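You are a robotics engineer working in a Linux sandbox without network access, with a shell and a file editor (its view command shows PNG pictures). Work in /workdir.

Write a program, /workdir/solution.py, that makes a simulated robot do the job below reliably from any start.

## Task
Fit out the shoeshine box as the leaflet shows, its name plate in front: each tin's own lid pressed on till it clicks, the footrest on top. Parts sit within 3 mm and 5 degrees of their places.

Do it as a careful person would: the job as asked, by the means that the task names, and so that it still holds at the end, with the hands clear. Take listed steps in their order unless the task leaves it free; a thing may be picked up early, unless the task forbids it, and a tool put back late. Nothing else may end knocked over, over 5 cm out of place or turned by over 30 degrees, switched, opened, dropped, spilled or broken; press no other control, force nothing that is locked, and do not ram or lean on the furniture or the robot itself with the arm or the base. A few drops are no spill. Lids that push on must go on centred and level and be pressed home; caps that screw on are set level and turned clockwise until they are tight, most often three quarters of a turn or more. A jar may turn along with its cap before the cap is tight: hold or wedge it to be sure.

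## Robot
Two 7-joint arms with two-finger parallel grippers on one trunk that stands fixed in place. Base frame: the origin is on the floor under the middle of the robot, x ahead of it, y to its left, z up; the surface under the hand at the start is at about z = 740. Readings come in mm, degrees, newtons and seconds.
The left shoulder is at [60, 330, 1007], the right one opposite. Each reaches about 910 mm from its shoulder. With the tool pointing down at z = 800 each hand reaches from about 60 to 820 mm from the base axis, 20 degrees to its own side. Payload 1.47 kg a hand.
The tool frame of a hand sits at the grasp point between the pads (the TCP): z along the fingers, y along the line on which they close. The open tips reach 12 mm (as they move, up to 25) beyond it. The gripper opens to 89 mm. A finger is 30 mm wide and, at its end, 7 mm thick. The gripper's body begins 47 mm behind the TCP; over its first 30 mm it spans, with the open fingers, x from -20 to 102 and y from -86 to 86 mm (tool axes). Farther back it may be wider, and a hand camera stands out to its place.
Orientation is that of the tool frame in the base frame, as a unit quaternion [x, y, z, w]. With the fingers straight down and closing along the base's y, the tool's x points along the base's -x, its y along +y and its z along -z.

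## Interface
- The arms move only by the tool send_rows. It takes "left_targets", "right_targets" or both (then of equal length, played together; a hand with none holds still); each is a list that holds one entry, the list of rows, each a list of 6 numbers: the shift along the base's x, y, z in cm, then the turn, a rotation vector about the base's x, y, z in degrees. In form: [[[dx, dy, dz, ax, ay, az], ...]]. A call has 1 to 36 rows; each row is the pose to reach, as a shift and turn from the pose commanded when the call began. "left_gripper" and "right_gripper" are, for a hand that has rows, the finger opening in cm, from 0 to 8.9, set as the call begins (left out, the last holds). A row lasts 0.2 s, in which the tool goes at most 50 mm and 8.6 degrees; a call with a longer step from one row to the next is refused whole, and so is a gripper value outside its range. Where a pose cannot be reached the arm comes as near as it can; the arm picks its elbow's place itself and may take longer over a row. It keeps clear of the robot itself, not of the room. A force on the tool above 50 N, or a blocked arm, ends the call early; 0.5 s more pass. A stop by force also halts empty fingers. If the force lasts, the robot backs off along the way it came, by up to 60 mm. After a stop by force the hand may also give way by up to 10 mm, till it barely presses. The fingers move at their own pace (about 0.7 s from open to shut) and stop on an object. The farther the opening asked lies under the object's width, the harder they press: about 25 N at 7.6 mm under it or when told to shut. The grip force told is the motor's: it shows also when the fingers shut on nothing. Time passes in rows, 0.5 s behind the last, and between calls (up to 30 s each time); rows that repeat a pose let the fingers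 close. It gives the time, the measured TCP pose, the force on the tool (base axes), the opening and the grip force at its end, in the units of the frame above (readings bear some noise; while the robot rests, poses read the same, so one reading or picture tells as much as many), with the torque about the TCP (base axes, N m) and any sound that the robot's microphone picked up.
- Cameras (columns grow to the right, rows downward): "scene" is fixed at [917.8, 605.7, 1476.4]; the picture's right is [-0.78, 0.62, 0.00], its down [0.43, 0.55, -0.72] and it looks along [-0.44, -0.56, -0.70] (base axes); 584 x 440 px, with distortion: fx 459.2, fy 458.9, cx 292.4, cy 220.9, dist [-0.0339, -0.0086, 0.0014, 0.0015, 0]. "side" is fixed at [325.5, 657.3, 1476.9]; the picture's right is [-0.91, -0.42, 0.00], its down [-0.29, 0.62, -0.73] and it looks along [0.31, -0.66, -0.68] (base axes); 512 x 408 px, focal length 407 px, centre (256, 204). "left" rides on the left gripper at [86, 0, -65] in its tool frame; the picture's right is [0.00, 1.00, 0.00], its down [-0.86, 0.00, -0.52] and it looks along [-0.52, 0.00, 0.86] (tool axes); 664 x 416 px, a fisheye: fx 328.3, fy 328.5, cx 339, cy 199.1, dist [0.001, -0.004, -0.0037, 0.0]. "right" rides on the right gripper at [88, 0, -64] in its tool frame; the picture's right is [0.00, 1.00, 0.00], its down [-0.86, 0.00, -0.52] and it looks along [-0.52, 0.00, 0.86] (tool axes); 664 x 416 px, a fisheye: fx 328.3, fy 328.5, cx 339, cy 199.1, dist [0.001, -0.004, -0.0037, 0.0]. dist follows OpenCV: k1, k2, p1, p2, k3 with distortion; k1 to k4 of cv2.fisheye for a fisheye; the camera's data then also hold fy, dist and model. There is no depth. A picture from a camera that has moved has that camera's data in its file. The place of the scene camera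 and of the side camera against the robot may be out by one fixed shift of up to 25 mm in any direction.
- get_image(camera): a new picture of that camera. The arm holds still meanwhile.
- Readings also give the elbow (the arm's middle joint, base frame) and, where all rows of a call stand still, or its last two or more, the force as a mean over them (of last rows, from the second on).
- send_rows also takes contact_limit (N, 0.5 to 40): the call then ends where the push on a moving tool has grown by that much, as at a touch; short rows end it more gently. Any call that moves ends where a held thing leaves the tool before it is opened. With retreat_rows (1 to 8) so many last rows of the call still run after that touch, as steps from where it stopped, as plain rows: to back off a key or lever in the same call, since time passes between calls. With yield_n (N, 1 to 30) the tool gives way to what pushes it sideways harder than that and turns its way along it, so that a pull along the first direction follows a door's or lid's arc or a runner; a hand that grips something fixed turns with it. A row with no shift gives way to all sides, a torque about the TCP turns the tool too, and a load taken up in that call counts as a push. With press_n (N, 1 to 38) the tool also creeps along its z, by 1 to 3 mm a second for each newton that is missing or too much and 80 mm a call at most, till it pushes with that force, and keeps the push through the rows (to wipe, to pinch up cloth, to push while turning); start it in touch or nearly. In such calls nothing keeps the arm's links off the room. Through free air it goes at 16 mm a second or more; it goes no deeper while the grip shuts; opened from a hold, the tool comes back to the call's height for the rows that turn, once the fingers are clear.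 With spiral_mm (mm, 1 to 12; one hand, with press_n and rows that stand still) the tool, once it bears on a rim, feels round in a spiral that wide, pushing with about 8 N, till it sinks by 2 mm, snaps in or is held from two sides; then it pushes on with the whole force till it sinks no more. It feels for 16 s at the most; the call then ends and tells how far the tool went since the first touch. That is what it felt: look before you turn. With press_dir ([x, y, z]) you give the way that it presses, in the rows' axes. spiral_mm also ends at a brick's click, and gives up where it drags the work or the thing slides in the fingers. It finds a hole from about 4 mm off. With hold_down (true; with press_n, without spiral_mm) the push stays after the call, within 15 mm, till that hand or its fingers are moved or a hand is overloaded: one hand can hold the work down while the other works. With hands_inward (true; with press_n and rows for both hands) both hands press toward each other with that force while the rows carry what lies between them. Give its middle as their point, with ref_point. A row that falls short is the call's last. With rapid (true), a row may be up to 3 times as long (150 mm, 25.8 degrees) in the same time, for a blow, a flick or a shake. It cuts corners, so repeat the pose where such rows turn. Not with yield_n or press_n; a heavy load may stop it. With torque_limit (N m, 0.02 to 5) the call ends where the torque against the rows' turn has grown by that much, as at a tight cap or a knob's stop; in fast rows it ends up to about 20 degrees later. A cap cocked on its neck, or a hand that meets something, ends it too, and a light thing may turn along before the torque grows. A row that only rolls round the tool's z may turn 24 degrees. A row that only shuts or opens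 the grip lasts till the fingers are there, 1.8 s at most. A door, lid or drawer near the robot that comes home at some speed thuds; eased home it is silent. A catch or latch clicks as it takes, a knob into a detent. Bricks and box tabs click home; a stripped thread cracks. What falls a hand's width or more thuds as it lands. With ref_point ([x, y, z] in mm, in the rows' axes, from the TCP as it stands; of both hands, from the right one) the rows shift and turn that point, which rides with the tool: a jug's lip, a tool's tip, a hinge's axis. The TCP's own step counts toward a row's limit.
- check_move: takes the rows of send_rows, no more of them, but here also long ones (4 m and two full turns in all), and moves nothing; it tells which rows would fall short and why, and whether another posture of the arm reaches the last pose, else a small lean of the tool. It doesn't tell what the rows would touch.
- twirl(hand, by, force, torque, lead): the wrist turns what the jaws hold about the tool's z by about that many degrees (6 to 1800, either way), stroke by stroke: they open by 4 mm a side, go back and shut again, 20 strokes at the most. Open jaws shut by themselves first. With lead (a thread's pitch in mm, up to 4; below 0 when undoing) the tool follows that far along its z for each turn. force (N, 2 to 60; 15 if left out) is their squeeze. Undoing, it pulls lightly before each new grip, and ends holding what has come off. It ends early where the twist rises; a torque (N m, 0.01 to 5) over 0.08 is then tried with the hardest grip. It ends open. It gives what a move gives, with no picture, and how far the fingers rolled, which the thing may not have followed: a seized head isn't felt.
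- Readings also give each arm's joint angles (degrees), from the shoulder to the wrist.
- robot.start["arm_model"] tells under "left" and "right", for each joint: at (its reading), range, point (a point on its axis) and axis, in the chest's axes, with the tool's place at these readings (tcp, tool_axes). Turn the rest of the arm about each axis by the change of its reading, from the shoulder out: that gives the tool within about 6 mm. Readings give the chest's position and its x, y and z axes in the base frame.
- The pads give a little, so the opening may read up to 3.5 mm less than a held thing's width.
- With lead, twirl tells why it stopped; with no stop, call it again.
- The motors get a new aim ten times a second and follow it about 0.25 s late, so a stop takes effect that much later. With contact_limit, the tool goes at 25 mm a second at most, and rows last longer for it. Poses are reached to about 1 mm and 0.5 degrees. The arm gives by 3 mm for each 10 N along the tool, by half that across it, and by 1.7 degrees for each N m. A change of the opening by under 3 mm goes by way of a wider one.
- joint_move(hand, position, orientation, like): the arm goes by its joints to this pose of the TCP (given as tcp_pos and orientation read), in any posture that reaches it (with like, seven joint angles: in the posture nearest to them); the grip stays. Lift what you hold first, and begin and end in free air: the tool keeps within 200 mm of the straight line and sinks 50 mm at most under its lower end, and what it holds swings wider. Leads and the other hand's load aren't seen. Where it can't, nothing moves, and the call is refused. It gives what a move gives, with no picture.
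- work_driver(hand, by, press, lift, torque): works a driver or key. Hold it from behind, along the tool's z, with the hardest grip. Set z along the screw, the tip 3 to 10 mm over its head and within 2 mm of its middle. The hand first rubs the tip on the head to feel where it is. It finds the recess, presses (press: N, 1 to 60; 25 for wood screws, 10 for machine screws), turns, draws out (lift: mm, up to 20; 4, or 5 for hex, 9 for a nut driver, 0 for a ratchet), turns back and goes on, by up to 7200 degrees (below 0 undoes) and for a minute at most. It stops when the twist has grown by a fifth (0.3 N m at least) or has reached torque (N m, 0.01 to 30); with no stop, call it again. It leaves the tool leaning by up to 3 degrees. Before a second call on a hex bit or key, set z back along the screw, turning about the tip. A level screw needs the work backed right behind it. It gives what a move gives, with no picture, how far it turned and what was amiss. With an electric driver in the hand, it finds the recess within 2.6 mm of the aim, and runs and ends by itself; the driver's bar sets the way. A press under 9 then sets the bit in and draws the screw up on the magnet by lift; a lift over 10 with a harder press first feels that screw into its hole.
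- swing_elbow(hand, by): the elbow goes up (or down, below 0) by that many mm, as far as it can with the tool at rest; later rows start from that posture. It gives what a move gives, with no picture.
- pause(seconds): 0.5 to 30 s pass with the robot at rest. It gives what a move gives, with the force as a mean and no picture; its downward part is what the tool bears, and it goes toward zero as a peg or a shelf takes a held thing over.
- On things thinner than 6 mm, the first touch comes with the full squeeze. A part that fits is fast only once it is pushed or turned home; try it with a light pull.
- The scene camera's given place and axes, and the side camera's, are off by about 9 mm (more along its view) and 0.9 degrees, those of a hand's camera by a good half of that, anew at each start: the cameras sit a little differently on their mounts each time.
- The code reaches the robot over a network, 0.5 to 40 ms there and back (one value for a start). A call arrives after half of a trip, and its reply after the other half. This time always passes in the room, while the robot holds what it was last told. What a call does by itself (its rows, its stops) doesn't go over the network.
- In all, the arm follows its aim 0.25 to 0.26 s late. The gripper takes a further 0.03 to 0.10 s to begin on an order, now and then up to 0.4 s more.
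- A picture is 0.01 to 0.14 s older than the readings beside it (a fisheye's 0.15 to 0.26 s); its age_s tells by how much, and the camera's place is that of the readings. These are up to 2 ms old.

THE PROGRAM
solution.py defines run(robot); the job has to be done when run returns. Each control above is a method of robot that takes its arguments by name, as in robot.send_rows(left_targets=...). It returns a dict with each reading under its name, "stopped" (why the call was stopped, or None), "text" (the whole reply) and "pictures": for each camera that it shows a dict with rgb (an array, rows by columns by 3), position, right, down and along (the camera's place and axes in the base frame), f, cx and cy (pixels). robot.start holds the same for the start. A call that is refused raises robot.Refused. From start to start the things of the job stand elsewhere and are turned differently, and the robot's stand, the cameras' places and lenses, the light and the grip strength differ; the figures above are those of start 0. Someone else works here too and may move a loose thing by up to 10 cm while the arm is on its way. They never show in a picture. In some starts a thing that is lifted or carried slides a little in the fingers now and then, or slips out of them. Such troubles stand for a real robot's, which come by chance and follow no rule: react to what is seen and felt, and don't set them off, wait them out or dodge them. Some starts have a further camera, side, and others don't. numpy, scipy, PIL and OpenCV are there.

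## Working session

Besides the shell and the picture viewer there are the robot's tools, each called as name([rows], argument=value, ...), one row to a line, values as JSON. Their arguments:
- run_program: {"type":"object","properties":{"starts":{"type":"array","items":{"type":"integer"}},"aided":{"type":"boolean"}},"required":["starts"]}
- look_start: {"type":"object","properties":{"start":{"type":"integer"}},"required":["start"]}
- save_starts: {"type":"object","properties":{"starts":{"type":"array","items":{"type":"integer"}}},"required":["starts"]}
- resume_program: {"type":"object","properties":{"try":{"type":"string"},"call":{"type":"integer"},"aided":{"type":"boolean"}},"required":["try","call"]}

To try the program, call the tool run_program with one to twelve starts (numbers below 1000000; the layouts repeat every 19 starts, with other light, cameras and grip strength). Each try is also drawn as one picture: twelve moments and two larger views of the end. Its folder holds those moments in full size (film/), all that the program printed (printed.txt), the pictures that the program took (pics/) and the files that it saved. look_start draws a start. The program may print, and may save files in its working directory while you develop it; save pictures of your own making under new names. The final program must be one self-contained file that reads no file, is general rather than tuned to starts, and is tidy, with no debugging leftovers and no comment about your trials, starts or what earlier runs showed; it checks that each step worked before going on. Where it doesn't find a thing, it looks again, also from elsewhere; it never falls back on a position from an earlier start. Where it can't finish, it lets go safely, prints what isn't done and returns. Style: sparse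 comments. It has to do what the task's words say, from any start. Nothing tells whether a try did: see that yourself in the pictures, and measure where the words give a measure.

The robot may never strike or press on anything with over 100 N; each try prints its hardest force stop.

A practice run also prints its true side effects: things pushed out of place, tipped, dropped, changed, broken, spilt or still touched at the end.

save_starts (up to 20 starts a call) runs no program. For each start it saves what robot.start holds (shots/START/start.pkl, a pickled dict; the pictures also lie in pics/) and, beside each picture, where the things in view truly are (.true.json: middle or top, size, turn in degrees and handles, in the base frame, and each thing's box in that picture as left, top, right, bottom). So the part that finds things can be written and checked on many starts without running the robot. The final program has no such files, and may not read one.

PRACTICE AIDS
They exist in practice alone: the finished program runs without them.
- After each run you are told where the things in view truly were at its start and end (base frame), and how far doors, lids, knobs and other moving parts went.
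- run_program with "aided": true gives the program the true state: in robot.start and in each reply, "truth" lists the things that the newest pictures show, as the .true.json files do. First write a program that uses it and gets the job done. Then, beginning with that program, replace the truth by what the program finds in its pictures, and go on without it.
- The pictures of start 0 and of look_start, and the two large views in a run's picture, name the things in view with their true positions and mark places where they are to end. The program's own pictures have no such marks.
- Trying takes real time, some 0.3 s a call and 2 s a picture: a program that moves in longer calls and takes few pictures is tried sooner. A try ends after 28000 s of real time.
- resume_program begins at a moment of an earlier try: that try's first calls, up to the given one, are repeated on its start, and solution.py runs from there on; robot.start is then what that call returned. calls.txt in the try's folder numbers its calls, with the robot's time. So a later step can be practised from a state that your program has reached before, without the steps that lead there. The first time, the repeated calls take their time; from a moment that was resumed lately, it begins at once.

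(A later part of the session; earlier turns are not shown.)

```bash
cd /workdir && cat src/d_arm.py src/e_plan.py
```

```text
# ---------------------------------------------------------------- an arm

DOWN = np.diag([-1.0, 1, -1])
CAMERA, CLEAR_SIGHT = np.array([86, 0, -65]), np.array([-0.36, 0, 0.93])


def facing(azimuth, pitch=0.0):
    """Fingers down with the camera towards an azimuth, leaning that way by the pitch."""
    return rot(0, 0, azimuth + 180) @ rot(0, pitch, 0) @ DOWN


class Arm:
    def __init__(self, robot, side, latest):
        self.robot, self.side, self.latest = robot, side, latest
        self.sign = 1 if side == 'left' else -1
        self.shoulder = np.add(latest['chest position'], latest['arm_model'][side]['point'][0])
        self.rest = pose((380, 450 * self.sign, 1020), facing(0))
        self.mount = np.zeros(6)
        self.held = self.grasp = None
        self.shunned, self.clicked = [], False

    @property
    def tool(self):
        return pose(self.latest[f'{self.side}_tcp_pos'],
                    Rotation.from_quat(self.latest[f'{self.side}_orientation']).as_matrix())

    @property
    def width(self):
        return float(self.latest[f'{self.side}_gripper_width'])

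    @property
    def twisted(self):
        return abs(self.latest[f'{self.side}_joint angles'][2]) > 60

    def wrist(self, tools):
        """Estimates of the reach to spare, the wrist's bend, its roll, and how far the bend points from downward."""
        z = tools[..., :3, 2]
        flange = tools[..., :3, 3] - 246.8 * z - self.shoulder
        along = np.sum(flange * z, -1)
        span = np.hypot(np.linalg.norm(flange - z * along[..., None], axis=-1) - 76, along)
        droop = np.arccos(np.clip((span ** 2 + 351 ** 2 - 298 ** 2) / (702 * span), -1, 1)) + 0.22
        pitch = np.maximum(np.arcsin(unit(flange)[..., 2]) - droop, -0.9)[..., None]
        forearm = unit(flange * (1, 1, 0)) * np.cos(pitch) + Z * np.sin(pitch)
        x, y = (np.sum(forearm * tools[..., :3, k], -1) for k in (0, 1))
        sway = angle(np.cross(forearm, z), np.cross(Z, forearm))
        return 648.9 - span, angle(forearm, z), np.degrees(np.arctan2(-y, x)), sway

    def strain(self, tools, rise=0):
        """A cost for how awkward the poses are; inf where the arm can't take them."""
        slack, bend, roll, _ = self.wrist(tools)
        slack = np.minimum(slack, self.wrist(raised(tools, rise))[0])
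        tilt = angle(tools[..., :3, 2], -Z)
        flange = tools[..., :3, 3] - 246.8 * tools[..., :3, 2]
        across = -self.sign * flange[..., 1]
        cost = ((tilt / 50) ** 2 + (roll / 140) ** 4 + (np.maximum(22 - slack, 0) / 13) ** 2
                + (np.maximum(40 - bend, 0) / 15) ** 2 + np.maximum(across + 100, 0) / 250)
        able = ((slack > 5) & (slack < 420) & (abs(roll) < 150) & (bend > 14) & (tilt < 100)
                & (across < 220) & (flange[..., 0] > 200))
        for T in self.shunned:
            able &= (np.linalg.norm((tools - T)[..., :3, 3], axis=-1) > 12) | (abs(tools - T)[..., :3, :3].max((-1, -2)) > 0.2)
        return np.where(able, cost, np.inf)

    def drawn_in(self, tools, spare=10):
        """The poses, shifted towards the shoulder as far as is needed to reach them."""
        for _ in range(3):
            lack = np.maximum(spare - self.wrist(tools)[0], 0)[..., None]
            tools = pose(lack * unit((self.shoulder - backed(tools, 246.8)[..., :3, 3]) * (1, 1, 0))) @ tools
        return tools

    def line(self, a, b, step=45, turn=8):
        """Poses after a up to b, rolling the way that keeps the wrist off its stop."""
        swing = unit(np.cross(a[:3, 2], b[:3, 2])) * angle(a[:3, 2], b[:3, 2])
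        first, swung, last = self.wrist(np.array([a, pose(b[:3, 3], rot(swing) @ a[:3, :3]), b]))[2]
        twist = last - first - wrap(swung - first)
        n = int(max(np.linalg.norm((b - a)[:3, 3]) / step, np.hypot(np.linalg.norm(swing), twist) / turn)) + 1
        t = np.arange(1, n + 1)[:, None] / n
        return list(pose(a[:3, 3] + t * (b - a)[:3, 3], rot(t * swing) @ a[:3, :3] @ rot(t * twist * Z)))

    def skin(self):
        """Points over the hand and what it holds, which may swing a little, in the tool's frame."""
        points = [HAND_SKIN, finger_skin(self.width)[::2]]
        if self.held:
            shape = self.held.shape
            outline = np.r_[shape.corners, shape.edges[::5, :3]]
            points += [apply(spin(0, swing, 0) @ inv(self.grasp.T), outline) for swing in (-5, 5)]
        return np.concatenate(points)

    def route(self, start, end, relief):
        """Poses that go up from the start, over all that is in the way, and down to the end."""
        across = np.array([start] + self.line(start, end, 35))
        for _ in range(2):
            height = across[:, 2, 3] + relief.lift(across, self.skin(), 16, 18)
            height = np.minimum(np.maximum.accumulate(height), np.maximum.accumulate(height[::-1])[::-1])
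            k = np.arange(len(height))
            across[:, 2, 3] = (height - 15 * abs(k - k[:, None])).max(1)
            across = self.drawn_in(across, 4)
        return [across[0], *across, across[-1], across[-1], *self.line(across[-1], end, 20)]

    def rows(self, poses):
        start, rows, last = self.tool, [], np.zeros(3)
        for T in poses:
            turn = turn_of(T @ inv(start))
            last = min((turn + 360 * k * unit(turn) for k in (0, -1, 1)), key=lambda v: np.linalg.norm(v - last))
            rows.append([*map(float, (T - start)[:3, 3] / 10), *map(float, last)])
        return {f'{self.side}_targets': [rows]}

    def can_follow(self, way):
        poses = [self.tool]
        for T in way:
            poses += self.line(poses[-1], T, 300, 45)
        return 'short' not in self.robot.check_move(**self.rows(poses[1:37]))['text']

    def listen(self, reply):
        self.clicked |= 'snap' in reply['text'] or 'click' in reply['text']
        return reply

    def note(self, reply):
        self.latest.update(self.listen(reply))
        if self.held:
            self.held.T = self.tool @ inv(self.grasp.T)
            if 'left the tool' in (reply['stopped'] or '') or self.width < 0.5 * self.grasp.width:
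                part, self.held = self.held, None
                self.grip(self.width + 10)
                raise Dropped(part)
        return reply

    def send(self, poses, **options):
        """One call along the poses; tells whether it got to their end."""
        reply = self.note(self.robot.send_rows(**self.rows(poses), **options))
        return not reply['stopped'] and 'out of reach' not in reply['text']

    def go(self, way, step=45, **options):
        poses = [self.tool]
        for T in way:
            poses += self.line(poses[-1], T, step)
        for k in range(1, len(poses), 20):
            if not self.send(poses[k:k + 20], **options):
                return False
        return True

    def travel(self, end, relief, **options):
        if not self.go(self.route(self.tool, end, relief) + [end], 30 if self.held else 45, **options):
            self.shunned.append(end)
            self.go([self.drawn_in(raised(self.tool, max(self.rest[2, 3] - self.tool[2, 3], 0)), 4)], 20)
            self.home()
            raise Trouble(f'the {self.side} arm was held up on its way')

    def feel(self, end, force=4, step=5):
        """Moves gently towards a pose; tells whether it got there without touching anything."""
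        return self.go([end], step, contact_limit=force)

    def reach(self, end, tolerance, points=np.zeros((1, 3))):
        """Feels its way to a pose and corrects it till the points of the tool's frame are where they should be."""
        for _ in range(5):
            if not self.feel(end, 5):
                return False
            if np.linalg.norm(placed(self.tool - end, points) * (1, 1, 0.6), axis=1).max() < tolerance:
                break
        return True

    def foot(self):
        """The lowest corners of the held part, in the tool's frame."""
        corners = self.held.shape.corners * (self.held.kind not in ROUND)
        return apply(inv(self.grasp.T), corners[corners[:, 2] == 0])

    def set_down(self, tool):
        """Lowers the held part till it stands, and again if that is not quite on the spot; tells whether it is down."""
        for attempt in range(4):
            if attempt:
                self.go([raised(self.tool, 2), raised(tool, rest + 2)], 2)
            self.feel(raised(tool, -8), 3, 1.5)
            rest = (self.tool - tool)[2, 3]
            if np.linalg.norm(placed(self.tool - tool, self.foot())[:, :2].mean(0)) < 0.8:
                break
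        return rest < 12

    def insert(self, tool, entry):
        """Lowers the held part into its slots; where it catches, tries the likeliest spot not tried yet."""
        spots = np.moveaxis(np.mgrid[-8:8.1:0.25, -8:8.1:0.25], 0, -1)
        closing = unit(tool[:2, 1])
        odds = np.exp(-0.5 * (spots @ closing / 0.9) ** 2) / (1 + (spots @ (closing[::-1] * (1, -1)) / 1.5) ** 2)
        aim, level = tool, entry
        for _ in range(32):
            if self.feel(raised(aim, level - 6), 3, 1.2):
                for _ in range(2):
                    self.feel(raised(aim, -8), 8, 3)
            rest, misses = (self.tool - tool)[2, 3], placed(self.tool - tool, self.foot())[:, :2]
            if rest < 7.5:
                return rest > -5
            if rest < level - 6:
                odds = np.exp(-0.5 * np.sum((spots - misses.mean(0)) ** 2, -1))
            odds *= 1 - 0.8 * (abs(spots[..., None, :] - misses).max((-1, -2)) < 0.9)
            level = min(level, rest)
            aim = pose((*spots.reshape(-1, 2)[gaussian_filter(odds, 2).argmax()], 0)) @ tool
            self.go([raised(self.tool, 2.5), raised(aim, rest + 2.5)], 3)
        return False

    def push(self, tool, forces):
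        """Presses down at a pose, each time harder, till something clicks; tells whether it did."""
        self.clicked = False
        for force in forces:
            if not self.clicked:
                self.feel(raised(tool, -10), force, 3)
        return self.clicked

    def opening(self, width):
        return {f'{self.side}_gripper': float(np.clip(width, 0, 89)) / 10}

    def grip(self, width):
        self.send([self.tool], **self.opening(width))

    def let_go(self, gap, back=45):
        self.held = None
        self.grip(self.width + 2 * gap)
        self.go([self.drawn_in(backed(self.tool, back), 3)], 12)

    def home(self):
        self.note(self.robot.joint_move(
            hand=self.side, position=self.rest[:3, 3].tolist(), like=[-20, -25, 0, 130, 0, 75, -20],
            orientation=Rotation.from_matrix(self.rest[:3, :3]).as_quat().tolist()))

    def photo(self):
        picture = self.listen(self.robot.get_image(camera=self.side))['pictures'][self.side]
        return View(picture, self.mount, self.tool, self.width)

# ---------------------------------------------------------------- choosing grasps

def crowding(tools, widths, relief):
    """A cost for how near the hands come to things (inf where they touch), and how far each finger may open."""
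    cost, gaps = np.full(len(tools), np.inf), np.zeros(len(tools))
    free = relief.lift(tools, HAND_SKIN, 16, 4) == 0
    for width in np.unique(widths[free]):
        k = np.flatnonzero(free & (widths == width))
        k = k[relief.lift(tools[k], finger_skin(width), 0, 0.7) == 0]
        for gap, margin, price in ((7, 4, 0), (3, 3, 0.5), (2.5, 2, 1.5), (2, 1, 2.5), (2, 0, 4)):
            fits = relief.lift(tools[k], finger_skin(width + 2 * gap), margin, 0.7) == 0
            cost[k[fits]], gaps[k[fits]], k = price, gap, k[~fits]
    return cost, gaps


class Stances:
    """For each arm and grasp, the easiest way to have the hand at a part that lies at T."""

    def __init__(self, arms, part, T, grasps, relief, rise=20, leans=(0,)):
        # A divider in its rails follows a hand that leans a little, which lengthens the reach.
        slants = np.array([nudged(np.eye(4), np.r_[0, 0, 0, lean * Y], Z * 30) for lean in leans])
        turns = (slants[:, None] @ twins(part.kind)).reshape(-1, 4, 4)
        tools = T @ turns[:, None] @ np.array([g.T for g in grasps])
        cost = np.array([arm.strain(tools, rise) for arm in arms])
        cost += np.repeat(np.abs(leans) / 6, len(turns) // len(leans))[:, None]
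        able, gaps = np.isfinite(cost).any(0), np.zeros(tools.shape[:2])
        widths = np.broadcast_to([g.width for g in grasps], able.shape)
        crowd, gaps[able] = crowding(tools[able], widths[able], relief)
        cost[:, able] += crowd
        best = cost.argmin(1)
        self.T, self.cost, self.turn, self.gap = T, cost.min(1), turns[best], gaps[best, np.arange(len(grasps))]


def free_places(part, lie, relief, count):
    """Poses on level, empty ground where the part could be set aside."""
    chance = np.random.default_rng(2)
    spots = np.c_[chance.uniform(340, 700, 3000), chance.normal(0, 170, 3000), np.zeros(3000)]
    poses = pose(spots, rot(np.outer(chance.integers(12, size=3000) * 30, Z)) @ lie) @ pose(-part.shape.centre)
    points = placed(poses, np.r_[part.shape.corners, part.shape.edges[::5, :3]])
    high, low = relief.under(points, 24).max(1), relief.under(points, -10).min(1)
    poses[:, 2, 3] += high - points[..., 2].min(1)
    return poses[(high - low < 0.5) & (high < BOARD_Z + 0.5) & (abs(spots[:, 1]) < 380)][:count]


def rough_pinches(part, seed, count=2000):
    """Random pinches from above that would hold a part as it lies: the tool's poses, the widths and costs."""
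    chance = np.random.default_rng(seed)
    points = apply(part.T, chance.permutation(np.r_[part.shape.edges[:, :3], part.shape.faces[::4, :3]])[:900])
    y = chance.choice(np.concatenate((part.T @ twins(part.kind))[:, :3, :3].swapaxes(1, 2)), 3 * count)
    y = unit(y + np.outer(chance.normal(size=len(y)) * chance.random(len(y)) * 0.35, Z))
    y = y[abs(y[:, 2]) < 0.6][:count]
    z = (rot(y * chance.normal(0, 25, (len(y), 1))) @ unit(y * y[:, 2:] - Z)[..., None])[..., 0]
    R = np.stack([np.cross(y, z), y, z], -1)
    tips = chance.choice(points, len(y)) + chance.uniform(-2, 2, y.shape) + 15 * R[..., 0] * np.clip(3 * R[:, 2:, 0], -1, 1)
    along, across, deep = np.moveaxis((points - tips[:, None]) @ R, -1, 0)
    on_pads = (abs(along) < 13) & (deep < -2) & (deep > -28)
    ends, spots, counts = [], [], []
    for side in (-1, 1):
        ends.append(np.where(abs(along) < 15, side * across, -99).max(1))
        touch = on_pads & (side * across > ends[-1][:, None] - 0.5)
        counts.append(touch.sum(1))
        spots.append(np.stack([np.sum(v * touch, 1) / np.maximum(counts[-1], 1) for v in (along, deep)], 1))
    widths, skew = np.ceil(np.sum(ends, 0)), np.linalg.norm(spots[0] - spots[1], axis=1)
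    good = ((np.min(counts, 0) > 1) & (widths > 5) & (widths < 72) & (skew < 0.4 * widths)
            & ~((abs(along) < 45) & (deep < -60)).any(1))
    widths, tips = np.clip(widths, 0, 89), tips + y * (ends[1] - ends[0])[:, None] / 2
    lever = np.linalg.norm((tips + R[..., 0] * spots[0][:, :1] - part.centre)[:, :2], axis=1)
    cost = lever / 20 + 12 / (1 + np.min(counts, 0))
    return pose(tips - z * tip_of(widths)[:, None], R)[good], widths[good], cost[good]


def way_out(part, relief):
    """The straight shift, on the level or up a slope, that brings a part furthest clear of all round it."""
    lengthwise = heading(part.T[:3, np.ptp(part.shape.corners, axis=0).argmax()])
    steps = np.arange(0, 111, 2)[:, None]
    shifts = steps[..., None] * rot(np.outer(lengthwise + np.arange(0, 360, 10), Z))[:, :, 0]
    points = apply(part.T, part.shape.surface[::3])
    points = points[relief.under(points, -1) < points[:, 2] + 5] + shifts[..., None, :]
    climb = np.maximum((relief.under(points, -2) - points[..., 2]).max(-1), 0)
    blocked = np.cumsum(np.diff(climb, axis=0, prepend=climb[:1]) > 4, 0) > 0
    hemmed = [relief.under(points, margin) > points[..., 2] + climb[..., None] + 1.5 for margin in (3, 8, 16, 24)]
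    far = np.linalg.norm((part.centre + shifts - Meeting.POINT)[..., :2], axis=-1)
    cost = np.mean(hemmed, (0, -1)) + 0.001 * far + 0.0007 * steps + 0.0002 * part.shape.radius * climb
    return shifts.reshape(-1, 3)[np.argmin(cost + (steps < 4) + 9 * blocked)]


class Meeting:
    """Where one arm can pass a part, held by one grasp, to the other arm's grasp."""
    POINT = np.array([480, 0, 950])

    def __init__(self, giver, taker, part, held, taken):
        self.cost = np.inf
        hand = Shape([block(*spans, 'unknown') for spans in HAND] + finger_bodies(held.width)
                     + finger_bodies(held.width + 14), 0)
        skin = np.r_[HAND_SKIN, finger_skin(taken.width), finger_skin(taken.width + 14)]
        azimuth, tilt, roll = np.mgrid[-45:46:15, 30:91:15, 0:360:15].reshape(3, -1)
        R = rot(np.outer(azimuth - 90 * giver.sign, Z)) @ rot(np.outer(-tilt, Y)) @ DOWN @ rot(np.outer(roll, Z))
        poses = pose(self.POINT, R @ held.T[:3, :3].T) @ pose(-part.shape.centre)

        def strain(arm, tools):
            return arm.strain(tools) + (arm.wrist(tools)[3] / 90) ** 4

        giving = strain(giver, poses @ held.T)
        for turn in twins(part.kind)[::6 if part.kind in ROUND else 1]:
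            tools = poses @ turn @ taken.T
            cost = np.where(tools[:, 1, 2] * giver.sign > 0.35, giving + strain(taker, tools), np.inf)
            if cost.min() < self.cost and hand.material_at(apply(inv(held.T) @ turn @ taken.T, skin), 6).max() < 0:
                self.cost, self.T, self.turn = cost.min(), poses[cost.argmin()], turn


class Plan:
    """The next move of the cheapest way to bring a part to its goal (to any free place, if that is None).

    Without a holder it is a pick; with one it is the goal, a free place, or a meeting with the other arm.
    """
    SET_ASIDE, HAND_OVER = 5, 6

    def __init__(self, arms, part, goal, relief, stands, holder=None):
        grasps = GRASPS[part.name] + ([Grasp(holder.grasp.T, holder.grasp.width, np.inf)] if holder else [])
        self.arms, self.part, self.grasps = arms, part, grasps
        self.own = np.array([g.cost for g in grasps])
        self.to_go, self.moves = np.full((2, len(grasps)), np.inf), {}
        if holder:
            first = np.full_like(self.to_go, np.inf)
            first[arms.index(holder), -1] = 0
        else:
            upright = part.kind == 'divider' and part.T[2, 2] > 0.95
            self.start = Stances(arms, part, part.T, grasps, relief, 20, (0, -5, 5, -9, 9) if upright else (0,))
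            first = self.start.cost + self.own
        if goal is not None:
            self.offer(Stances(arms, part, goal, grasps, relief, 50), 0)
        if np.isfinite(first).any() and (first + self.to_go).min() > (first.min() + self.SET_ASIDE + 1):
            self.add_detours(relief, [*stands, *free_places(part, LIES[part.kind][0], relief, 30)], goal is None, first)
        a, k = np.unravel_index((first + self.to_go).argmin(), first.shape)
        self.cost, self.index = (first + self.to_go)[a, k], (a, k)
        self.arm, self.grasp, self.move = arms[a], grasps[k], self.moves.get((a, k))

    def offer(self, stances, rest):
        for index in zip(*np.nonzero(stances.cost + rest < self.to_go)):
            self.to_go[index], self.moves[index] = stances.cost[index] + rest, stances

    def add_detours(self, relief, places, anywhere, first):
        arms, part, grasps = self.arms, self.part, self.grasps
        places = [Stances(arms, part, T, grasps, relief) for T in places]
        meetings = {}
        for attempt in range(4):
            for place in places:
                self.offer(place, 0 if anywhere else (place.cost + self.own + self.to_go).min() + self.SET_ASIDE)
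            if attempt == 1 and (first + self.to_go).min() > 16:
                square = [k for k, g in enumerate(grasps) if abs(g.T[:3, 2]).max() > 0.999 or g.cost == np.inf]
                meetings = {(a, k, j): Meeting(arms[a], arms[1 - a], part, grasps[k], grasps[j])
                            for a, k, j in itertools.product((0, 1), square, square) if grasps[j].cost < np.inf}
            for (a, k, j), meeting in meetings.items():
                cost = 0.3 * meeting.cost + self.own[j] + self.to_go[1 - a, j] + self.HAND_OVER
                if cost < self.to_go[a, k]:
                    self.to_go[a, k], self.moves[a, k], meeting.grasp = cost, meeting, grasps[j]

    def pose_at(self, stances):
        """The tool's pose and the fingers' gap for the chosen arm and grasp."""
        return stances.T @ stances.turn[self.index] @ self.grasp.T, stances.gap[self.index]

    def next_pose(self):
        """Where the hand goes with the part."""
        return self.move.T @ self.grasp.T if isinstance(self.move, Meeting) else self.pose_at(self.move)[0]
```

```bash
cd /workdir && sed -n 1,330p src/f_job.py
```

```text
# ---------------------------------------------------------------- the job

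# Views for the left hand, mirrored for the right: spot from the box's middle, distance, azimuth, pitch.
FIRST_LOOK = [(-20, 90, 390, 0, 10), (-20, 40, 370, -50, 10)]
SURVEY = [(-10, 60, 340, 0, 10), (90, 90, 300, 0, 25), (20, 50, 290, 60, 0), (20, 130, 310, -70, 0),
          (-225, 110, 300, 0, 0), (-215, 410, 300, 0, 0), (10, 310, 300, 70, 0), (30, 470, 300, 0, 0),
          (170, 390, 300, 0, 25)]
SECOND_SURVEY = [(-140, 0, 280, -60, 0), (0, 20, 280, 30, 15), (130, 200, 280, -40, 25), (-60, 240, 280, -40, 0),
                 (-290, 250, 280, 50, 0), (-130, 500, 280, -50, 0), (120, 500, 280, 30, 25)]
# The room that is left free round the spot where a part went missing.
UNSURE = Shape([block(both(130), both(130), (0, 110), 'unknown')], 0)


def offset(part, goal):
    """How far a part's foot and middle are from their places, and by how much it is turned."""
    height = part.shape.corners[:, 2].max()
    shift = np.linalg.norm(placed(part.T - goal, np.outer((0, height / 2), Z)), axis=1).max()
    turn = angle(part.T[:3, 2], goal[:3, 2])
    if part.kind not in ROUND:
        turn = max(turn, 90 - abs(90 - angle(part.T[:3, 0], goal[:3, 0])))
    return shift, turn


class Job:
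    def __init__(self, robot):
        self.robot, latest = robot, dict(robot.start)
        self.arms = [Arm(robot, side, latest) for side in ('left', 'right')]
        self.bench = Thing('bench', BENCH, pose((640, 0, BOARD_Z)))
        self.box = Thing('box', BOX)
        self.seats = {Thing(name, SHAPES[name]): seat for step in STEPS for name, seat in step}
        self.fitted, self.aside, self.last_seen = set(), [], {}
        self.moves, self.puts, self.presses = Counter(), Counter(), Counter()
        self.reviewed, self.shaken = set(), False

    def things(self, *but):
        """All that is known to stand on the table."""
        but += tuple(arm.held for arm in self.arms)
        return [t for t in (self.bench, self.box, *self.seats) if t.T is not None and t not in but]

    def relief(self, *but):
        return Relief(self.things(*but) + [Thing('unsure', UNSURE, pose((*spot[:2], BOARD_Z)))
                                           for part, spot in self.last_seen.items() if part.T is None])

    def tin_of(self, lid):
        return next(t for t in self.seats if t.name == lid.name.replace('lid', 'tin'))

    def goal(self, part):
        if part.kind == 'lid':
            return pose(self.tin_of(part).T[:3, 3] + Z * LID_SEAT, self.box.T[:3, :3])
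        return self.box.T @ self.seats[part]

    def rails(self, name):
        return [self.bench.T @ pose((*spot, 0)) for spot in RAILS if 'divider' in name]

    def other(self, arm):
        return self.arms[arm is self.arms[0]]

    def park(self, arm):
        if np.linalg.norm((arm.tool - arm.rest)[:3, 3]) > 15:
            arm.travel(arm.rest, self.relief())
            arm.home()

    def use(self, arm):
        self.park(self.other(arm))
        if arm.twisted and not arm.held:
            self.park(arm)
        return arm

    def nearest_arm(self, point):
        return self.use(min(self.arms, key=lambda arm: np.linalg.norm(point - arm.shoulder)
                            + 0.15 * np.linalg.norm(point - arm.tool[:3, 3])))

    # ------------------------------------------------------------ looking

    def look(self, arm, point, distance, azimuth, pitch=0):
        R, relief = facing(azimuth, pitch), self.relief()
        tool = arm.drawn_in(pose(point - R @ (CAMERA + distance * CLEAR_SIGHT), R), 15)
        tool[0, 3] = max(tool[0, 3], 290)
        arm.travel(arm.drawn_in(raised(tool, relief.lift(tool, arm.skin(), 16, 25)), 12), relief)
        return arm.photo()

    def look_round(self, arm, point, distance):
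        """Three views of a point from different sides."""
        azimuth = heading(point - arm.shoulder)
        first = -65 * np.sign(arm.wrist(arm.tool)[2] or 1)
        return [self.look(arm, point, distance, azimuth + side) for side in (first, 0, -first)]

    def survey(self, spots):
        views = []
        for arm in self.arms:
            self.use(arm)
            for dx, dy, distance, azimuth, pitch in spots:
                point = self.bench.T[:3, 3] + (dx, dy * arm.sign, 0)
                views.append(self.look(arm, point, distance, azimuth * arm.sign, pitch))
        return views

    def seek(self, views, near=None, bar=1.0):
        """Searches the views for the missing parts, near a point or all over; tells whether all are found."""
        def region(points):
            dx, dy, _ = (points - self.bench.T[:3, 3]).T
            close = near is None or np.linalg.norm((points - near)[:, :2], axis=1) < 170
            return close & (abs(dy) < 585) & (dx > -440) & (dx < 330)

        missing = [t for t in self.seats if t.T is None]
        return len(identify(missing, views, self.things(), region, self.rails, bar)) == len(missing)

    def take_stock(self):
        """Finds the box and all parts, and calibrates the hand cameras on the way."""
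        for arm in self.arms:
            arm.home()
        views = self.survey(FIRST_LOOK)
        for spots in (SURVEY, SECOND_SURVEY):
            for arm in self.arms:
                arm.mount[:] = 0
            for view in views:
                view.place()
            self.box.T = find_box(views, [self.bench])
            self.bench.T = pose(self.box.T[:3, 3])
            views += self.survey(spots)
            if calibrate(self.box, views) > 0.45:
                break
        else:
            raise Hopeless('the box is not found')
        self.bench.T = pose(self.box.T[:3, 3])
        if not self.seek(views):
            self.seek(views + self.survey(SECOND_SURVEY))
        for name in ('short divider', 'post'):
            pair = [t for t in self.seats if t.name == name]
            if all(t.T is not None for t in pair) and pair[0].centre[1] > pair[1].centre[1]:
                pair[0].T, pair[1].T = pair[1].T, pair[0].T

    def lose(self, part):
        self.last_seen[part], part.T = part.centre, None
        self.fitted.discard(part)

    def find_again(self, part):
        """Searches where a part went missing and then all over; a weak lead gets a closer look."""
        spot = self.last_seen.get(part, self.box.centre) * (1, 1, 0) + Z * BOARD_Z
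        for spots, bar in ((None, 0.95), (SURVEY, 0.9), (SECOND_SURVEY, 0.9), (None, 0.75)):
            near = None if spots else spot
            views = self.survey(spots) if spots else self.look_round(self.nearest_arm(spot), spot, 300 * bar)
            self.seek(views, near)
            missing = [t for t in self.seats if t.T is None]
            if part in missing:
                self.seek(views, near, 0.5)
                for lead in (t for t in missing if t.T is not None):
                    guess = lead.centre
                    close = self.look_round(self.nearest_arm(guess), guess, 170 + 0.8 * lead.shape.radius)
                    if not self.confirm(lead, close, bar):
                        lead.T = None
                        self.seek(close, guess)
            if part.T is not None:
                break
        else:
            raise Hopeless(f'the {part.name} is nowhere to be seen')
        for thing in self.things(self.bench, self.box, part):
            reach = 35 if thing in self.fitted else 200
            if np.linalg.norm(thing.centre - part.centre) < reach and not self.still_there(thing, views):
                self.lose(thing)

    def still_there(self, part, views):
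        """Whether the views agree with where a part is thought to be, or don't show that place."""
        trial, others = Thing(part.name, part.shape, part.T), self.things(part)
        for view in views:
            view.set_backdrop(others)
        return (rate(part.shape, part.T[None], views)[2][0] < 0.3
                or belief(trial, views, fit(trial, views, others, (2, 1.5, 1), RESTING / 10)) > 0.6)

    def confirm(self, part, views, bar=0.8):
        """Measures a part in fresh views; tells whether it is where it was thought to be."""
        others, start = self.things(part), part.T
        for view in views:
            view.set_backdrop(others)
        score = belief(part, views, measure_closely(part, views, others))
        if tell_ends(part, views, others):
            score = belief(part, views, measure_closely(part, views, others))
        if score < bar:
            part.T = start
        return score >= bar

    def box_in(self, views):
        """The box as the views show it, and how well they bear that out; several views also trim the camera."""
        trial = Thing('box', BOX, self.box.T)
        others = self.things(self.box) + [arm.held for arm in self.arms if arm.held]
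        support = fit(trial, views, others, (3, 2, 1.5, 1), RESTING)
        if support > 0.45 and len(views) > 1:
            support = fit(trial, views, others, (2.5, 1.5, 1), RESTING, mounts=[views[0].mount], play=MOUNT_TRIM)
        return trial, support

    def follow_box(self, arm, views):
        """Measures the box, which is loose, and moves all that is in it along."""
        inside = [t for t in self.things(self.bench, self.box)
                  if (abs(apply(inv(self.box.T), t.centre))[:2] < (85, 155)).all()]

        def shift(T):
            for thing in inside:
                thing.T = T @ inv(self.box.T) @ thing.T
            self.box.T = T

        box, support = self.box_in(views)
        if support < 0.4:
            views = self.look_round(arm, self.box.T[:3, 3], 350)
            shift(find_box(views, self.things(self.box, *inside)))
            box, support = self.box_in(views)
            if support < 0.3:
                raise Hopeless('the box is not found')
        shift(box.T)

    def check_seat(self, part, views, limit):
        """Measures a part that should be in its place; tells whether it sits there well."""
        goal, others = self.goal(part), self.things(part)

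        def fitted(start, freedom):
            trial = Thing(part.name, part.shape, start)
            return fit(trial, views, others, (4, 3, 2, 1.5, 1), freedom), trial

        # A divider beside its slots has one face just where the other belongs.
        beside = (0, -6.5, 6.5) if part.kind == 'divider' else (0,)
        support, level = max((fitted(goal @ pose(X * x), RESTING) for x in beside), key=lambda result: result[0])
        if support < max(0.55 if part.kind == 'divider' else 0.3, 0.75 * fitted(goal, FREE)[0]):
            return False
        shift, turn = offset(level, goal)
        part.T = level.T
        return shift < limit and (turn < 4 or part.kind == 'post')

    def check_hold(self, arm, views):
        """Corrects the grasp if the part has slid between the pads."""
        part = arm.held
        if part.kind in ('tin', 'lid') or len(views) > 1:
            trial = Thing(part.name, part.shape, part.T)
            support = fit_in_hand(trial, arm.tool, views)
            sideways = (trial.centre - part.centre) * (1, 1, 0)
            # One view tells distance poorly, and parts slide downward.
            if len(views) == 1 and np.linalg.norm(sideways) < 3.5:
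                trial.T = pose(-sideways) @ trial.T
            shift, turn = offset(trial, part.T)
            if support > 0.4 and (shift > 2.5 or turn > 4):
                part.T, arm.grasp = trial.T, Grasp(inv(trial.T) @ arm.tool, arm.grasp.width)

    def review(self):
        """Looks over the whole box and takes up again what no longer sits well."""
        arm = self.nearest_arm(self.box.centre)
        views = sum((self.look_round(arm, apply(self.box.T, (0, y, 30)), 240) for y in both(65)), [])
        self.follow_box(arm, views)
        self.fitted = {part for part in self.fitted if self.check_seat(part, views, 2.5)}
        self.shaken = False

    # ------------------------------------------------------------ taking hold

    def plan(self, part, goal, relief, holder=None):
        stands = [T for T in self.rails(part.name)
                  if not any(overlap(Thing(part.name, part.shape, T), t) for t in self.things(part, self.bench))]
        return Plan(self.arms, part, goal, relief, stands, holder)

    def plan_pick(self, part, goal):
        """A plan whose first moves the robot agrees it can make, or None."""
        relief = self.relief(part)
        for _ in range(10):
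            plan = self.plan(part, goal, relief)
            if plan.cost == np.inf:
                break
            arm, tool = self.use(plan.arm), plan.pose_at(plan.start)[0]
            way = [arm.drawn_in(backed(tool, 45), 4), tool, raised(tool, 15)]
            then = plan.next_pose()
            if not arm.can_follow(way):
                arm.shunned.append(tool)
            elif not arm.can_follow(way + [arm.drawn_in(raised(then, 50), 4), then]):
                arm.shunned.append(then)
            else:
                return plan
        return None

    def easiest(self, tools, cost):
        """The arm that is best placed for one of the poses, and which; None if none can be reached."""
        for _ in range(10):
            total = np.array([arm.strain(tools, 20) + cost for arm in self.arms])
            if not np.isfinite(total).any():
                break
            a, k = np.unravel_index(total.argmin(), total.shape)
            arm = self.use(self.arms[a])
            if arm.can_follow([arm.drawn_in(backed(tools[k], 45), 4), tools[k]]):
                return arm, k
            arm.shunned.append(tools[k])
        return None, None

    def set_aside(self, part):
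        self.aside.insert(0, part)
        self.fitted.discard(part)
        return True

    def uncover(self, part, goal):
        """Chooses a part that has to go, because it lies on this one or in its place."""
        places = np.array([part.T] if goal is None else [part.T, goal])
        covers = [t for t in self.things(part, self.bench, self.box, *self.aside)
                  if Relief([t]).lift(places, part.shape.edges[:, :3], -3, 0).max() > 4]
        return covers and self.set_aside(max(covers, key=lambda t: t.centre[2]))

    def set_neighbour_aside(self, part, goal):
        """Chooses a neighbour that has to go, because it keeps the fingers from a part."""
        places = np.array([part.T] if goal is None else [part.T, goal])
        near = KDTree(np.concatenate(placed(places, part.shape.edges[:, :3])))
        gaps = {t: near.query(apply(t.T, t.shape.edges[:, :3]))[0].min()
                for t in self.things(part, self.bench, self.box, *self.fitted, *self.aside)}
        loose = [t for t in sorted(gaps, key=gaps.get)[:3] if gaps[t] < 100]
        for group in [(t,) for t in loose] + list(itertools.combinations(loose, 2)):
            if self.plan(part, goal, self.relief(part, *group)).cost < np.inf:
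                return self.set_aside(group[0])
        return False

    def lift_clear(self, part):
        """Takes a part that lies awkwardly by any pinch, and lays it on open ground."""
        tools, widths, cost = map(np.concatenate, zip(*(rough_pinches(part, seed) for seed in range(20))))
        crowd, gaps = crowding(tools, widths, self.relief(part))
        arm, k = self.easiest(tools, cost + crowd)
        if arm:
            self.take(arm, part, tools[k], Grasp(inv(part.T) @ tools[k], widths[k]), gaps[k])
            self.lay_down(arm)
        return bool(arm)

    def drag_clear(self, part):
        """Draws a part by its top away from what keeps the fingers off it."""
        relief = self.relief(part)
        shift = way_out(part, relief)
        point = part.centre + unit(shift) * min(0.2 * np.ptp(apply(part.T, part.shape.corners) @ unit(shift)), 40)
        point[2] = Relief([part]).under(point, 4)
        tools = np.array([pose(point, rot(0, 0, yaw)) @ grasp.T for yaw in range(0, 180, 15)
                          for grasp in pinches(0, X, Z, [np.zeros(3)], (0, 15, 30))])
        crowd = sum(crowding(raised(pose(s) @ tools, 1), np.zeros(len(tools)), relief)[0] for s in (0 * shift, shift))
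        arm, k = self.easiest(tools, crowd)
```

```bash
cd /workdir && sed -n 330,580p src/f_job.py; cat src/z_debug.py
```

```text
        arm, k = self.easiest(tools, crowd)
        if not arm or not shift.any():
            return False
        arm.travel(arm.drawn_in(raised(tools[k], 25), 4), self.relief(), **arm.opening(0))
        arm.feel(raised(tools[k], -4), 3)
        arm.go([pose(shift) @ arm.tool], 4, press_n=4, press_dir=[0, 0, -1])
        arm.go([arm.drawn_in(raised(arm.tool, 40), 4)], 12)
        self.lose(part)
        self.shaken = True
        return True

    def close_on(self, arm, part, tool, grasp):
        """Goes in from before the tool's pose and grips the part."""
        if not arm.reach(tool, 1.2) and np.linalg.norm((arm.tool - tool)[:3, 3]) > 2.5:
            arm.shunned.append(tool)
            arm.go([arm.drawn_in(backed(tool, 45), 4)], 12)
            raise Trouble(f'the fingers met something beside the {part.name}')
        opening = arm.width
        arm.grip(0)
        if not -4 < arm.width - grasp.width < 3:
            arm.shunned.append(tool)
            arm.grip(opening)
            arm.go([arm.drawn_in(backed(tool, 45), 4)], 12)
            raise Trouble(f'the fingers missed the {part.name}')
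        miss = (inv(tool) @ arm.tool)[:3, 3] * (1, 0, 1)
        arm.held, arm.grasp = part, Grasp(grasp.T @ pose(miss), grasp.width)
        part.T = arm.tool @ inv(arm.grasp.T)

    def take(self, arm, part, tool, grasp, gap):
        arm.travel(arm.drawn_in(backed(tool, 45), 4), self.relief(), **arm.opening(grasp.width + 2 * gap))
        if fit(Thing(part.name, part.shape, part.T), [arm.photo()], self.things(part), (2, 1.5, 1), RESTING / 20) < 0.2:
            self.lose(part)
            raise Trouble(f'the {part.name} is no longer where it was')
        self.close_on(arm, part, tool, grasp)
        rise = self.relief().lift(part.T, part.shape.edges[:, :3], 3, 4)
        arm.feel(arm.drawn_in(raised(arm.tool, np.clip(rise, 10, 50)), 2), 15, 8)

    def pick(self, part):
        goal = None if part in self.aside else self.goal(part)
        if self.uncover(part, goal):
            return
        plan = self.plan_pick(part, goal)
        if plan:
            tool, gap = plan.pose_at(plan.start)
            self.take(plan.arm, part, tool, plan.grasp, gap)
        elif not (self.set_neighbour_aside(part, goal) or self.lift_clear(part) or self.drag_clear(part)):
            raise Hopeless(f'there is no way to take hold of the {part.name}')

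    def hand_over(self, giver, meeting):
        part, taker, relief = giver.held, self.other(giver), self.relief()
        grasp = meeting.turn @ meeting.grasp.T
        lift = max(relief.lift(meeting.T @ giver.grasp.T, giver.skin(), 16, 25),
                   relief.lift(meeting.T @ grasp, HAND_SKIN, 16, 25))
        giver.travel(raised(meeting.T, lift) @ giver.grasp.T, relief)
        taker.travel(backed(part.T @ grasp, 90), relief, **taker.opening(meeting.grasp.width + 14))
        self.check_hold(giver, [giver.photo(), taker.photo()])
        tool = part.T @ grasp
        taker.go([backed(tool, 40)], 15)
        try:
            self.close_on(taker, part, tool, meeting.grasp)
        except Trouble:
            taker.go([backed(tool, 120)], 20)
            self.park(taker)
            raise
        giver.let_go(7, 110)
        self.park(giver)

    # ------------------------------------------------------------ putting down

    def carry(self, arm):
        """Takes the held part to its place, to a free spot, or to the other hand."""
        part = arm.held
        goal = None if part in self.aside else self.goal(part)
        for _ in range(12):
            plan = self.plan(part, goal, self.relief(), arm)
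            if plan.cost == np.inf:
                break
            if not arm.can_follow([arm.drawn_in(raised(plan.next_pose(), 50), 4), plan.next_pose()]):
                arm.shunned.append(plan.next_pose())
            elif isinstance(plan.move, Meeting):
                return self.hand_over(arm, plan.move)
            else:
                return self.put(arm, plan, plan.move.T is goal)
        self.lay_down(arm)

    def lay_down(self, arm):
        """Lays the held part on open ground just as it hangs."""
        part, relief = arm.held, self.relief()
        tools = free_places(part, part.T[:3, :3], relief, 300) @ arm.grasp.T
        cost = arm.strain(tools, 50) + relief.lift(raised(tools, 15), arm.skin(), 16, 0)
        if not np.isfinite(cost).any():
            raise Hopeless(f'there is no way to put the {part.name} down')
        arm.travel(raised(tools[cost.argmin()], 30), relief)
        arm.feel(raised(arm.tool, -45), 3, 3)
        self.aside = [t for t in self.aside if t is not part]
        arm.let_go(7)
        self.lose(part)

    def put(self, arm, plan, final):
        part, turn, relief = arm.held, plan.move.turn[plan.index], self.relief()
        tool = plan.next_pose()
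        arm.travel(arm.drawn_in(raised(tool, relief.lift(tool, arm.skin(), 8, 12)), 4), relief)
        view = arm.photo()
        self.check_hold(arm, [view])
        if final:
            box, support = self.box_in([view])
            if support < 0.3 or offset(box, self.box.T)[0] > 4:
                before = self.box.T
                self.follow_box(arm, self.look_round(arm, self.box.centre, 300))
                if offset(self.box, before)[0] > 4:
                    raise Trouble('the box has moved')
                arm.travel(arm.drawn_in(raised(tool, relief.lift(tool, arm.skin(), 8, 12)), 4), relief)
        tool = plan.move.T @ turn @ arm.grasp.T
        entry = ENTRY.get(part.kind, 0) if final else 12 * (part.kind == 'divider' and plan.move.T[2, 2] > 0.9)
        self.puts[part] += final
        lidding, arm.clicked = final and part.kind == 'lid', False
        arm.reach(raised(tool, entry + 7), 0.6, arm.foot())
        if lidding:
            if arm.push(tool, (6, 12, 16)):
                part = self.join(part, arm)
                arm.set_down(self.goal(part) @ turn @ arm.grasp.T)
        elif not (arm.insert(tool, entry) if entry else arm.set_down(tool)) and final:
            arm.feel(arm.drawn_in(raised(tool, entry + 25), 4), 15, 8)
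            self.set_aside(part)
            self.shaken = True
            raise Trouble(f'the {part.name} does not go into its place')
        self.aside = [t for t in self.aside if t is not part]
        # A lid that touches down early has brought its tin along, so it is fast.
        if part.kind == 'lid' and self.puts[part] and not final and (arm.tool - tool)[2, 3] > 9:
            self.join(part)
        else:
            part.T = raised(part.T, (tool - arm.tool)[2, 3])
        arm.let_go(min(plan.move.gap[plan.index], 4))
        if lidding and arm.clicked and part.kind == 'lid':
            self.join(part)

    def join(self, lid, holder=None):
        """From its click on, a lid is one with its tin."""
        tin = self.tin_of(lid)
        closed = Thing(f'closed {tin.name}', SHAPES[f'closed {tin.name}'], lid.T @ pose(-Z * LID_SEAT))
        self.seats = {closed if t is tin else t: seat for t, seat in self.seats.items() if t is not lid}
        self.fitted.discard(tin)
        self.aside = [t for t in self.aside if t not in (tin, lid)]
        if holder:
            holder.held, holder.grasp = closed, Grasp(raised(holder.grasp.T, LID_SEAT), holder.grasp.width)
        return closed

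    def press(self, part):
        """Presses a lid or a divider with the shut fingers; tells whether it has gone home."""
        goal, (_, half, top) = self.goal(part), part.shape.corners.max(0)
        self.presses[part] += 1
        rests = []
        for y in (0,) if part.kind == 'lid' else both(0.65 * half):
            touches = [grasp.T for grasp in pinches(0, X, Z, [(0, y, top)], (0, 30))]
            tools = np.concatenate(goal @ (np.eye(4)[None] if y else twins(part.kind))[:, None] @ touches)
            arm, k = self.easiest(tools, crowding(raised(tools, 4), np.zeros(len(tools)), self.relief(part))[0])
            if not arm:
                return False
            tool = tools[k]
            arm.travel(arm.drawn_in(raised(tool, 30), 4), self.relief(), **arm.opening(0))
            arm.push(tool, (12, 22, 30) if part.kind == 'lid' else (8, 8))
            rests.append(abs(arm.tool - tool)[2, 3])
            arm.go([arm.drawn_in(raised(tool, 40), 4)], 12)
        return arm.clicked if part.kind == 'lid' else max(rests) < 2

    # ------------------------------------------------------------ the steps

    def attend(self, part):
        """Looks closely at a part, and then accepts it, presses it home or picks it up."""
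        arm = self.nearest_arm(part.centre)
        views = self.look_round(arm, part.centre, 150 + 0.8 * part.shape.radius)
        near = part not in self.aside and offset(part, self.goal(part))[0] < 12
        if near:
            self.follow_box(arm, views)
        if near and part.kind != 'lid':
            seated = self.check_seat(part, views, 2.4 if part.kind in ENTRY else min(1.5 + 0.3 * self.puts[part], 2.4))
            if part.kind == 'divider':
                seated = ((self.fitted or notches_shown(part, views, self.things(part)) > -0.05)
                          and (seated or self.presses[part] < 3 and self.press(part)))
            if seated:
                return self.fitted.add(part)
        if not self.confirm(part, views):
            return self.lose(part)
        shift, turn = offset(part, self.goal(part))
        if near and part.kind == 'divider' and shift < 2.4 and turn < 3:
            return self.fitted.add(part)
        if near and part.kind == 'lid':
            if self.presses[part] <= self.puts[part] and shift < 4.5 and turn < 8:
                return self.press(part) and self.join(part)
            self.aside.append(part)
            self.shaken = True
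        self.pick(part)

    def advance(self):
        """Makes the next move; tells whether there was one left to make."""
        holder = next((arm for arm in self.arms if arm.held), None)
        lost = [part for part in self.seats if part.T is None]
        waiting = self.aside + [part for part in self.seats if part not in self.fitted]
        part = holder.held if holder else next(iter(lost + waiting), None)
        stage = part.kind if part else 'end'
        self.moves[part] += 1
        if self.moves[part] > 30:
            raise Hopeless(f'the {part.name} will not go into its place' if part else 'the parts do not stay in place')
        try:
            if holder:
                self.carry(holder)
            elif lost:
                self.find_again(part)
            elif not self.aside and (self.shaken or stage in {'post', 'end'} - self.reviewed):
                self.review()
                self.reviewed.add(stage)
            elif part:
                self.attend(part)
            else:
                return False
        except Dropped as trouble:
            print(trouble)
            self.lose(trouble.part)
            self.shaken = True
        except (Trouble, self.robot.Refused) as trouble:
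            print(trouble)
        return True

    def do(self):
        self.take_stock()
        while self.advance():
            pass

    def finish(self):
        for arm in self.arms:
            if arm.held:
                arm.feel(raised(arm.tool, TABLE_Z - arm.tool[2, 3]))
                arm.let_go(6)
            self.park(arm)


def run(robot):
    job = Job(robot)
    for stage in (job.do, job.finish):
        try:
            stage()
        except (Trouble, Hopeless, robot.Refused) as trouble:
            print(f'Stopped: {trouble}')
    undone = [part.name for part in job.seats if part not in job.fitted]
    print(f"Not done: {', '.join(undone)}" if undone else 'The box is fitted out.')


# ======== practice-only logging
import pickle, time, traceback
np.set_printoptions(precision=1, suppress=True, linewidth=220)
LOG = open('log.txt', 'w'); META = []; PATH = []; TRUTH = []; STATE = {'calls': 0}; T0 = time.time()
def log(*a):
    print(*a, file=LOG, flush=True)
def kind_of(n):
    for k, v in (('lid', None), ('tin', None), ('post', 'post'), ('brush', 'brush'), ('bottle', 'bottle'), ('dauber', 'dauber'), ('box', 'box')):
        if k in n and (k != 'tin' or n.endswith('tin')): return v or n.split()[1] + ' ' + k
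    return n
def err(t, T=None):
    T = t.T if T is None else T
    if T is None: return 'lost'
    c = apply(T, t.shape.centre if 'closed' not in t.name else Z * 18); L = [u for u in TRUTH if kind_of(u['name']) == (t.name if 'closed' not in t.name else t.name[7:-3] + 'lid') and u['centre'][1] > -790]
    if not L: return f'at {c}'
    u = min(L, key=lambda u: np.linalg.norm(c - u['centre']))
    s = f"err {c - u['centre']} tilt {angle(T[:3, 2], Z):.1f}/{u['tilt']}"
    if t.kind not in ROUND and u['tilt'] < 10: s += ' yaw %.1f' % (wrap(2 * (heading(T[:3, 0]) - u['yaw'] - 90 * (t.kind != 'post'))) / 2)
    return s
def extra(r):
    return [l[:200] for l in r['text'].split('\n') if l.strip() and not any(k in l for k in ('clock', 'tcp_pos', 'orientation', 'ft_force', '_moment', 'gripper_width', 'grip_force', 'joint angles', '_elbow', 'chest', 'joints allow', 'mean force', 'hardest press', 'as much as was asked'))]
class Spy:
    def __init__(s, robot): s.r = robot; s.start = robot.start; s.Refused = robot.Refused; TRUTH[:] = robot.start.get('truth') or []
    def __getattr__(s, name):
        def call(**kw):
            STATE['calls'] += 1; r = getattr(s.r, name)(**kw)
            for h in ('left', 'right'):
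                if h + '_elbow' in r: PATH.append((STATE['calls'], h, *r[h + '_joint angles'], *r[h + '_elbow'], *r[h + '_tcp_pos']))
            if 'snap' in r['text']: log('   snap in', name, STATE['calls'])
            if name == 'get_image':
                if r.get('truth') is not None:
                    names = {u['name'] for u in r['truth']}
                    TRUTH[:] = r['truth'] + [u for u in TRUTH if u['name'] not in names]
            elif name == 'check_move':
                if 'short' in r['text'] or STATE.setdefault('cm', 0) < 1: log('   check_move', repr(r['text'][:500])); STATE['cm'] = 1
            elif [l for l in extra(r) if 'heard: snap' not in l]:
                h = kw.get('hand') or ('left' if 'left_targets' in kw else 'right')
                log('   !', STATE['calls'], h, np.array(r[h + '_tcp_pos']), 'J', np.round(r[h + '_joint angles']), extra(r))
            return r
        return call
def trace(cls, name, after, before=None):
    old = getattr(cls, name) if cls else globals()[name]
    def new(*a, **k):
        b = before(*a, **k) if before else None
        r = old(*a, **k); after(r, b, *a, **k); return r
    setattr(cls, name, new) if cls else globals().__setitem__(name, new)
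def _photo(v, b, arm):
    job = STATE['job']
    META.append(dict(side=arm.side, tool=arm.tool, width=arm.width, mount=arm.mount, call=STATE['calls'], truth=list(TRUTH), held=arm.held and arm.held.name,
                     things=[(t.name, t.T) for t in (job.bench, job.box, *job.seats)], cam={k: x for k, x in v.picture.items() if k != 'rgb'}))
trace(Arm, 'photo', _photo)
trace(Job, '__init__', lambda r, b, job, robot: STATE.update(job=job))
trace(None, 'calibrate', lambda r, b, box, views: log('calibrate %.2f' % r, box.T[:3, 3], err(box), [a.mount for a in STATE['job'].arms]))
trace(None, 'identify', lambda r, b, missing, *a, **k: [log('  found' if t in r else '  MISSING', t.name, *(('%.2f' % t.score, t.centre.round(), err(t)) if t in r else ())) for t in missing])
trace(None, 'belief', lambda r, b, t, v, sup: STATE.update(belief='belief %.2f support %.2f' % (r, sup)))
trace(None, 'fit', lambda r, b, t, *a, **k: STATE.update(fits=STATE.get('fits', [])[-3:] + [(r, t, t.T)]))
trace(Job, 'attend', lambda *a, **k: None, lambda job, part: log(f'== {part.name}{" ASIDE" * (part in job.aside)} pic {len(META)} call {STATE["calls"]} t {time.time() - T0:.0f}'))
trace(Job, 'review', lambda r, b, job: log(' reviewed; struck', [t.name for t in b - job.fitted]), lambda job: (log('== review pic', len(META), 'call', STATE['calls']), set(job.fitted))[1])
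trace(Job, 'confirm', lambda r, b, job, part, views, *a: log(' confirm', r, STATE['belief'], err(part)))
trace(Job, 'still_there', lambda r, b, job, part, views: log('  still_there', part.name, r, STATE['belief'], err(part)), lambda *a: STATE.update(belief='unseen'))
trace(Job, 'box_in', lambda r, b, job, views: log('  box %d views %.2f' % (len(views), r[1]), 'moved', (r[0].T - job.box.T)[:2, 3], err(r[0])))
trace(Job, 'check_seat', lambda r, b, job, part, views, lim: log(' seat', part.name, r, 'support %.2f %.2f' % (max(f[0] for f in STATE['fits'][-4 if part.kind == 'divider' else -2:-1]), STATE['fits'][-1][0]), 'off', np.array(offset(part, job.goal(part))), err(part)))
def _hold(r, b, job, arm, views):
    f = STATE['fits'][-1]
    log('  hold', 'prior', err(arm.held, b), *(('| fit %.2f' % f[0], err(arm.held, f[2]), 'taken' if arm.held.T is not b else '') if f[1].name == arm.held.name else ()), 'pic', len(META) - 1)
trace(Job, 'check_hold', _hold, lambda job, arm, views: (STATE.update(fits=[(0, job.box, None)]), arm.held.T)[1])
def _plan(plan, b, job, part, goal):
    if not plan: return log(' NO PLAN')
    a, gap = plan.pose_at(plan.start); n = plan.next_pose()
    log(' plan', plan.arm.side, 'cost %.1f' % plan.cost, 'w', plan.grasp.width, 'gap', gap, 'at', plan.grasp.T[:3, 3], 'tilt %.0f>%.0f' % (angle(a[:3, 2], -Z), angle(n[:3, 2], -Z)), 'az %.0f' % heading(n[:3, 0]), 'wrist', np.round(plan.arm.wrist(a)), np.round(plan.arm.wrist(n)), 'goal' if plan.move.T is goal else type(plan.move).__name__)
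trace(Job, 'plan_pick', _plan)
def J(arm): return np.round(arm.latest[arm.side + '_joint angles'])
trace(Job, 'close_on', lambda r, b, job, arm, part, tool, g: log('  gripped %.1f' % arm.width, 'hover support %.2f' % b, 'call', STATE['calls']), lambda *a: STATE['fits'][-1][0])
trace(Arm, 'insert', lambda r, b, arm, tool, entry: log('  inserted', r, (arm.tool - tool)[:3, 3], 'calls', STATE['calls'] - b, 'from call', b), lambda *a: STATE['calls'])
trace(Arm, 'set_down', lambda r, b, arm, tool: log('  set_down', r, (arm.tool - tool)[:3, 3], 'calls', STATE['calls'] - b), lambda *a: STATE['calls'])
trace(Arm, 'push', lambda r, b, arm, tool, f: log('  pushed', r, (arm.tool - tool)[:3, 3], 'calls', STATE['calls'] - b), lambda *a: STATE['calls'])
trace(Job, 'press', lambda r, b, job, part: log('  PRESS', part.name, r))
trace(Job, 'lose', lambda r, b, job, part: log(' LOST', part.name, 'last fit %.2f' % STATE['fits'][-1][0], 'pic', len(META) - 1, 'call', STATE['calls']))
trace(Job, 'easiest', lambda r, b, job, tools, cost: log('  easiest', r[0] and (r[0].side, 'cost %.1f' % cost[r[1]], 'tilt %.0f' % angle(tools[r[1], :3, 2], -Z), tools[r[1], :3, 3]), 'of', np.isfinite(cost).sum()))
trace(Job, 'lift_clear', lambda r, b, job, part: log('  LIFTCLEAR', part.name, r))
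trace(Job, 'drag_clear', lambda r, b, job, part: log('  DRAG', part.name, r))
trace(None, 'way_out', lambda r, b, *a: log('  DRAG by', r))
trace(Job, 'uncover', lambda r, b, job, *a: r and log('  UNCOVER', job.aside[0].name))
trace(Job, 'hand_over', lambda r, b, job, *a: log('  handed over', *[J(a) for a in job.arms]))
_init = Trouble.__init__
Trouble.__init__ = lambda s, *a: (log(' TROUBLE', *a, 'call', STATE['calls'], 'pic', len(META) - 1), _init(s, *a))[1]
_run = run
def run(robot):
    try:
        _run(Spy(robot))
    except Exception:
        log(traceback.format_exc()); print(traceback.format_exc()[-1500:])
    finally:
        log('end t %.0f cpu %.0f calls %d pics %d' % (time.time() - T0, time.process_time(), STATE['calls'], len(META))); pickle.dump(META, open('meta.pkl', 'wb')); pickle.dump(PATH, open('path.pkl', 'wb'))
```

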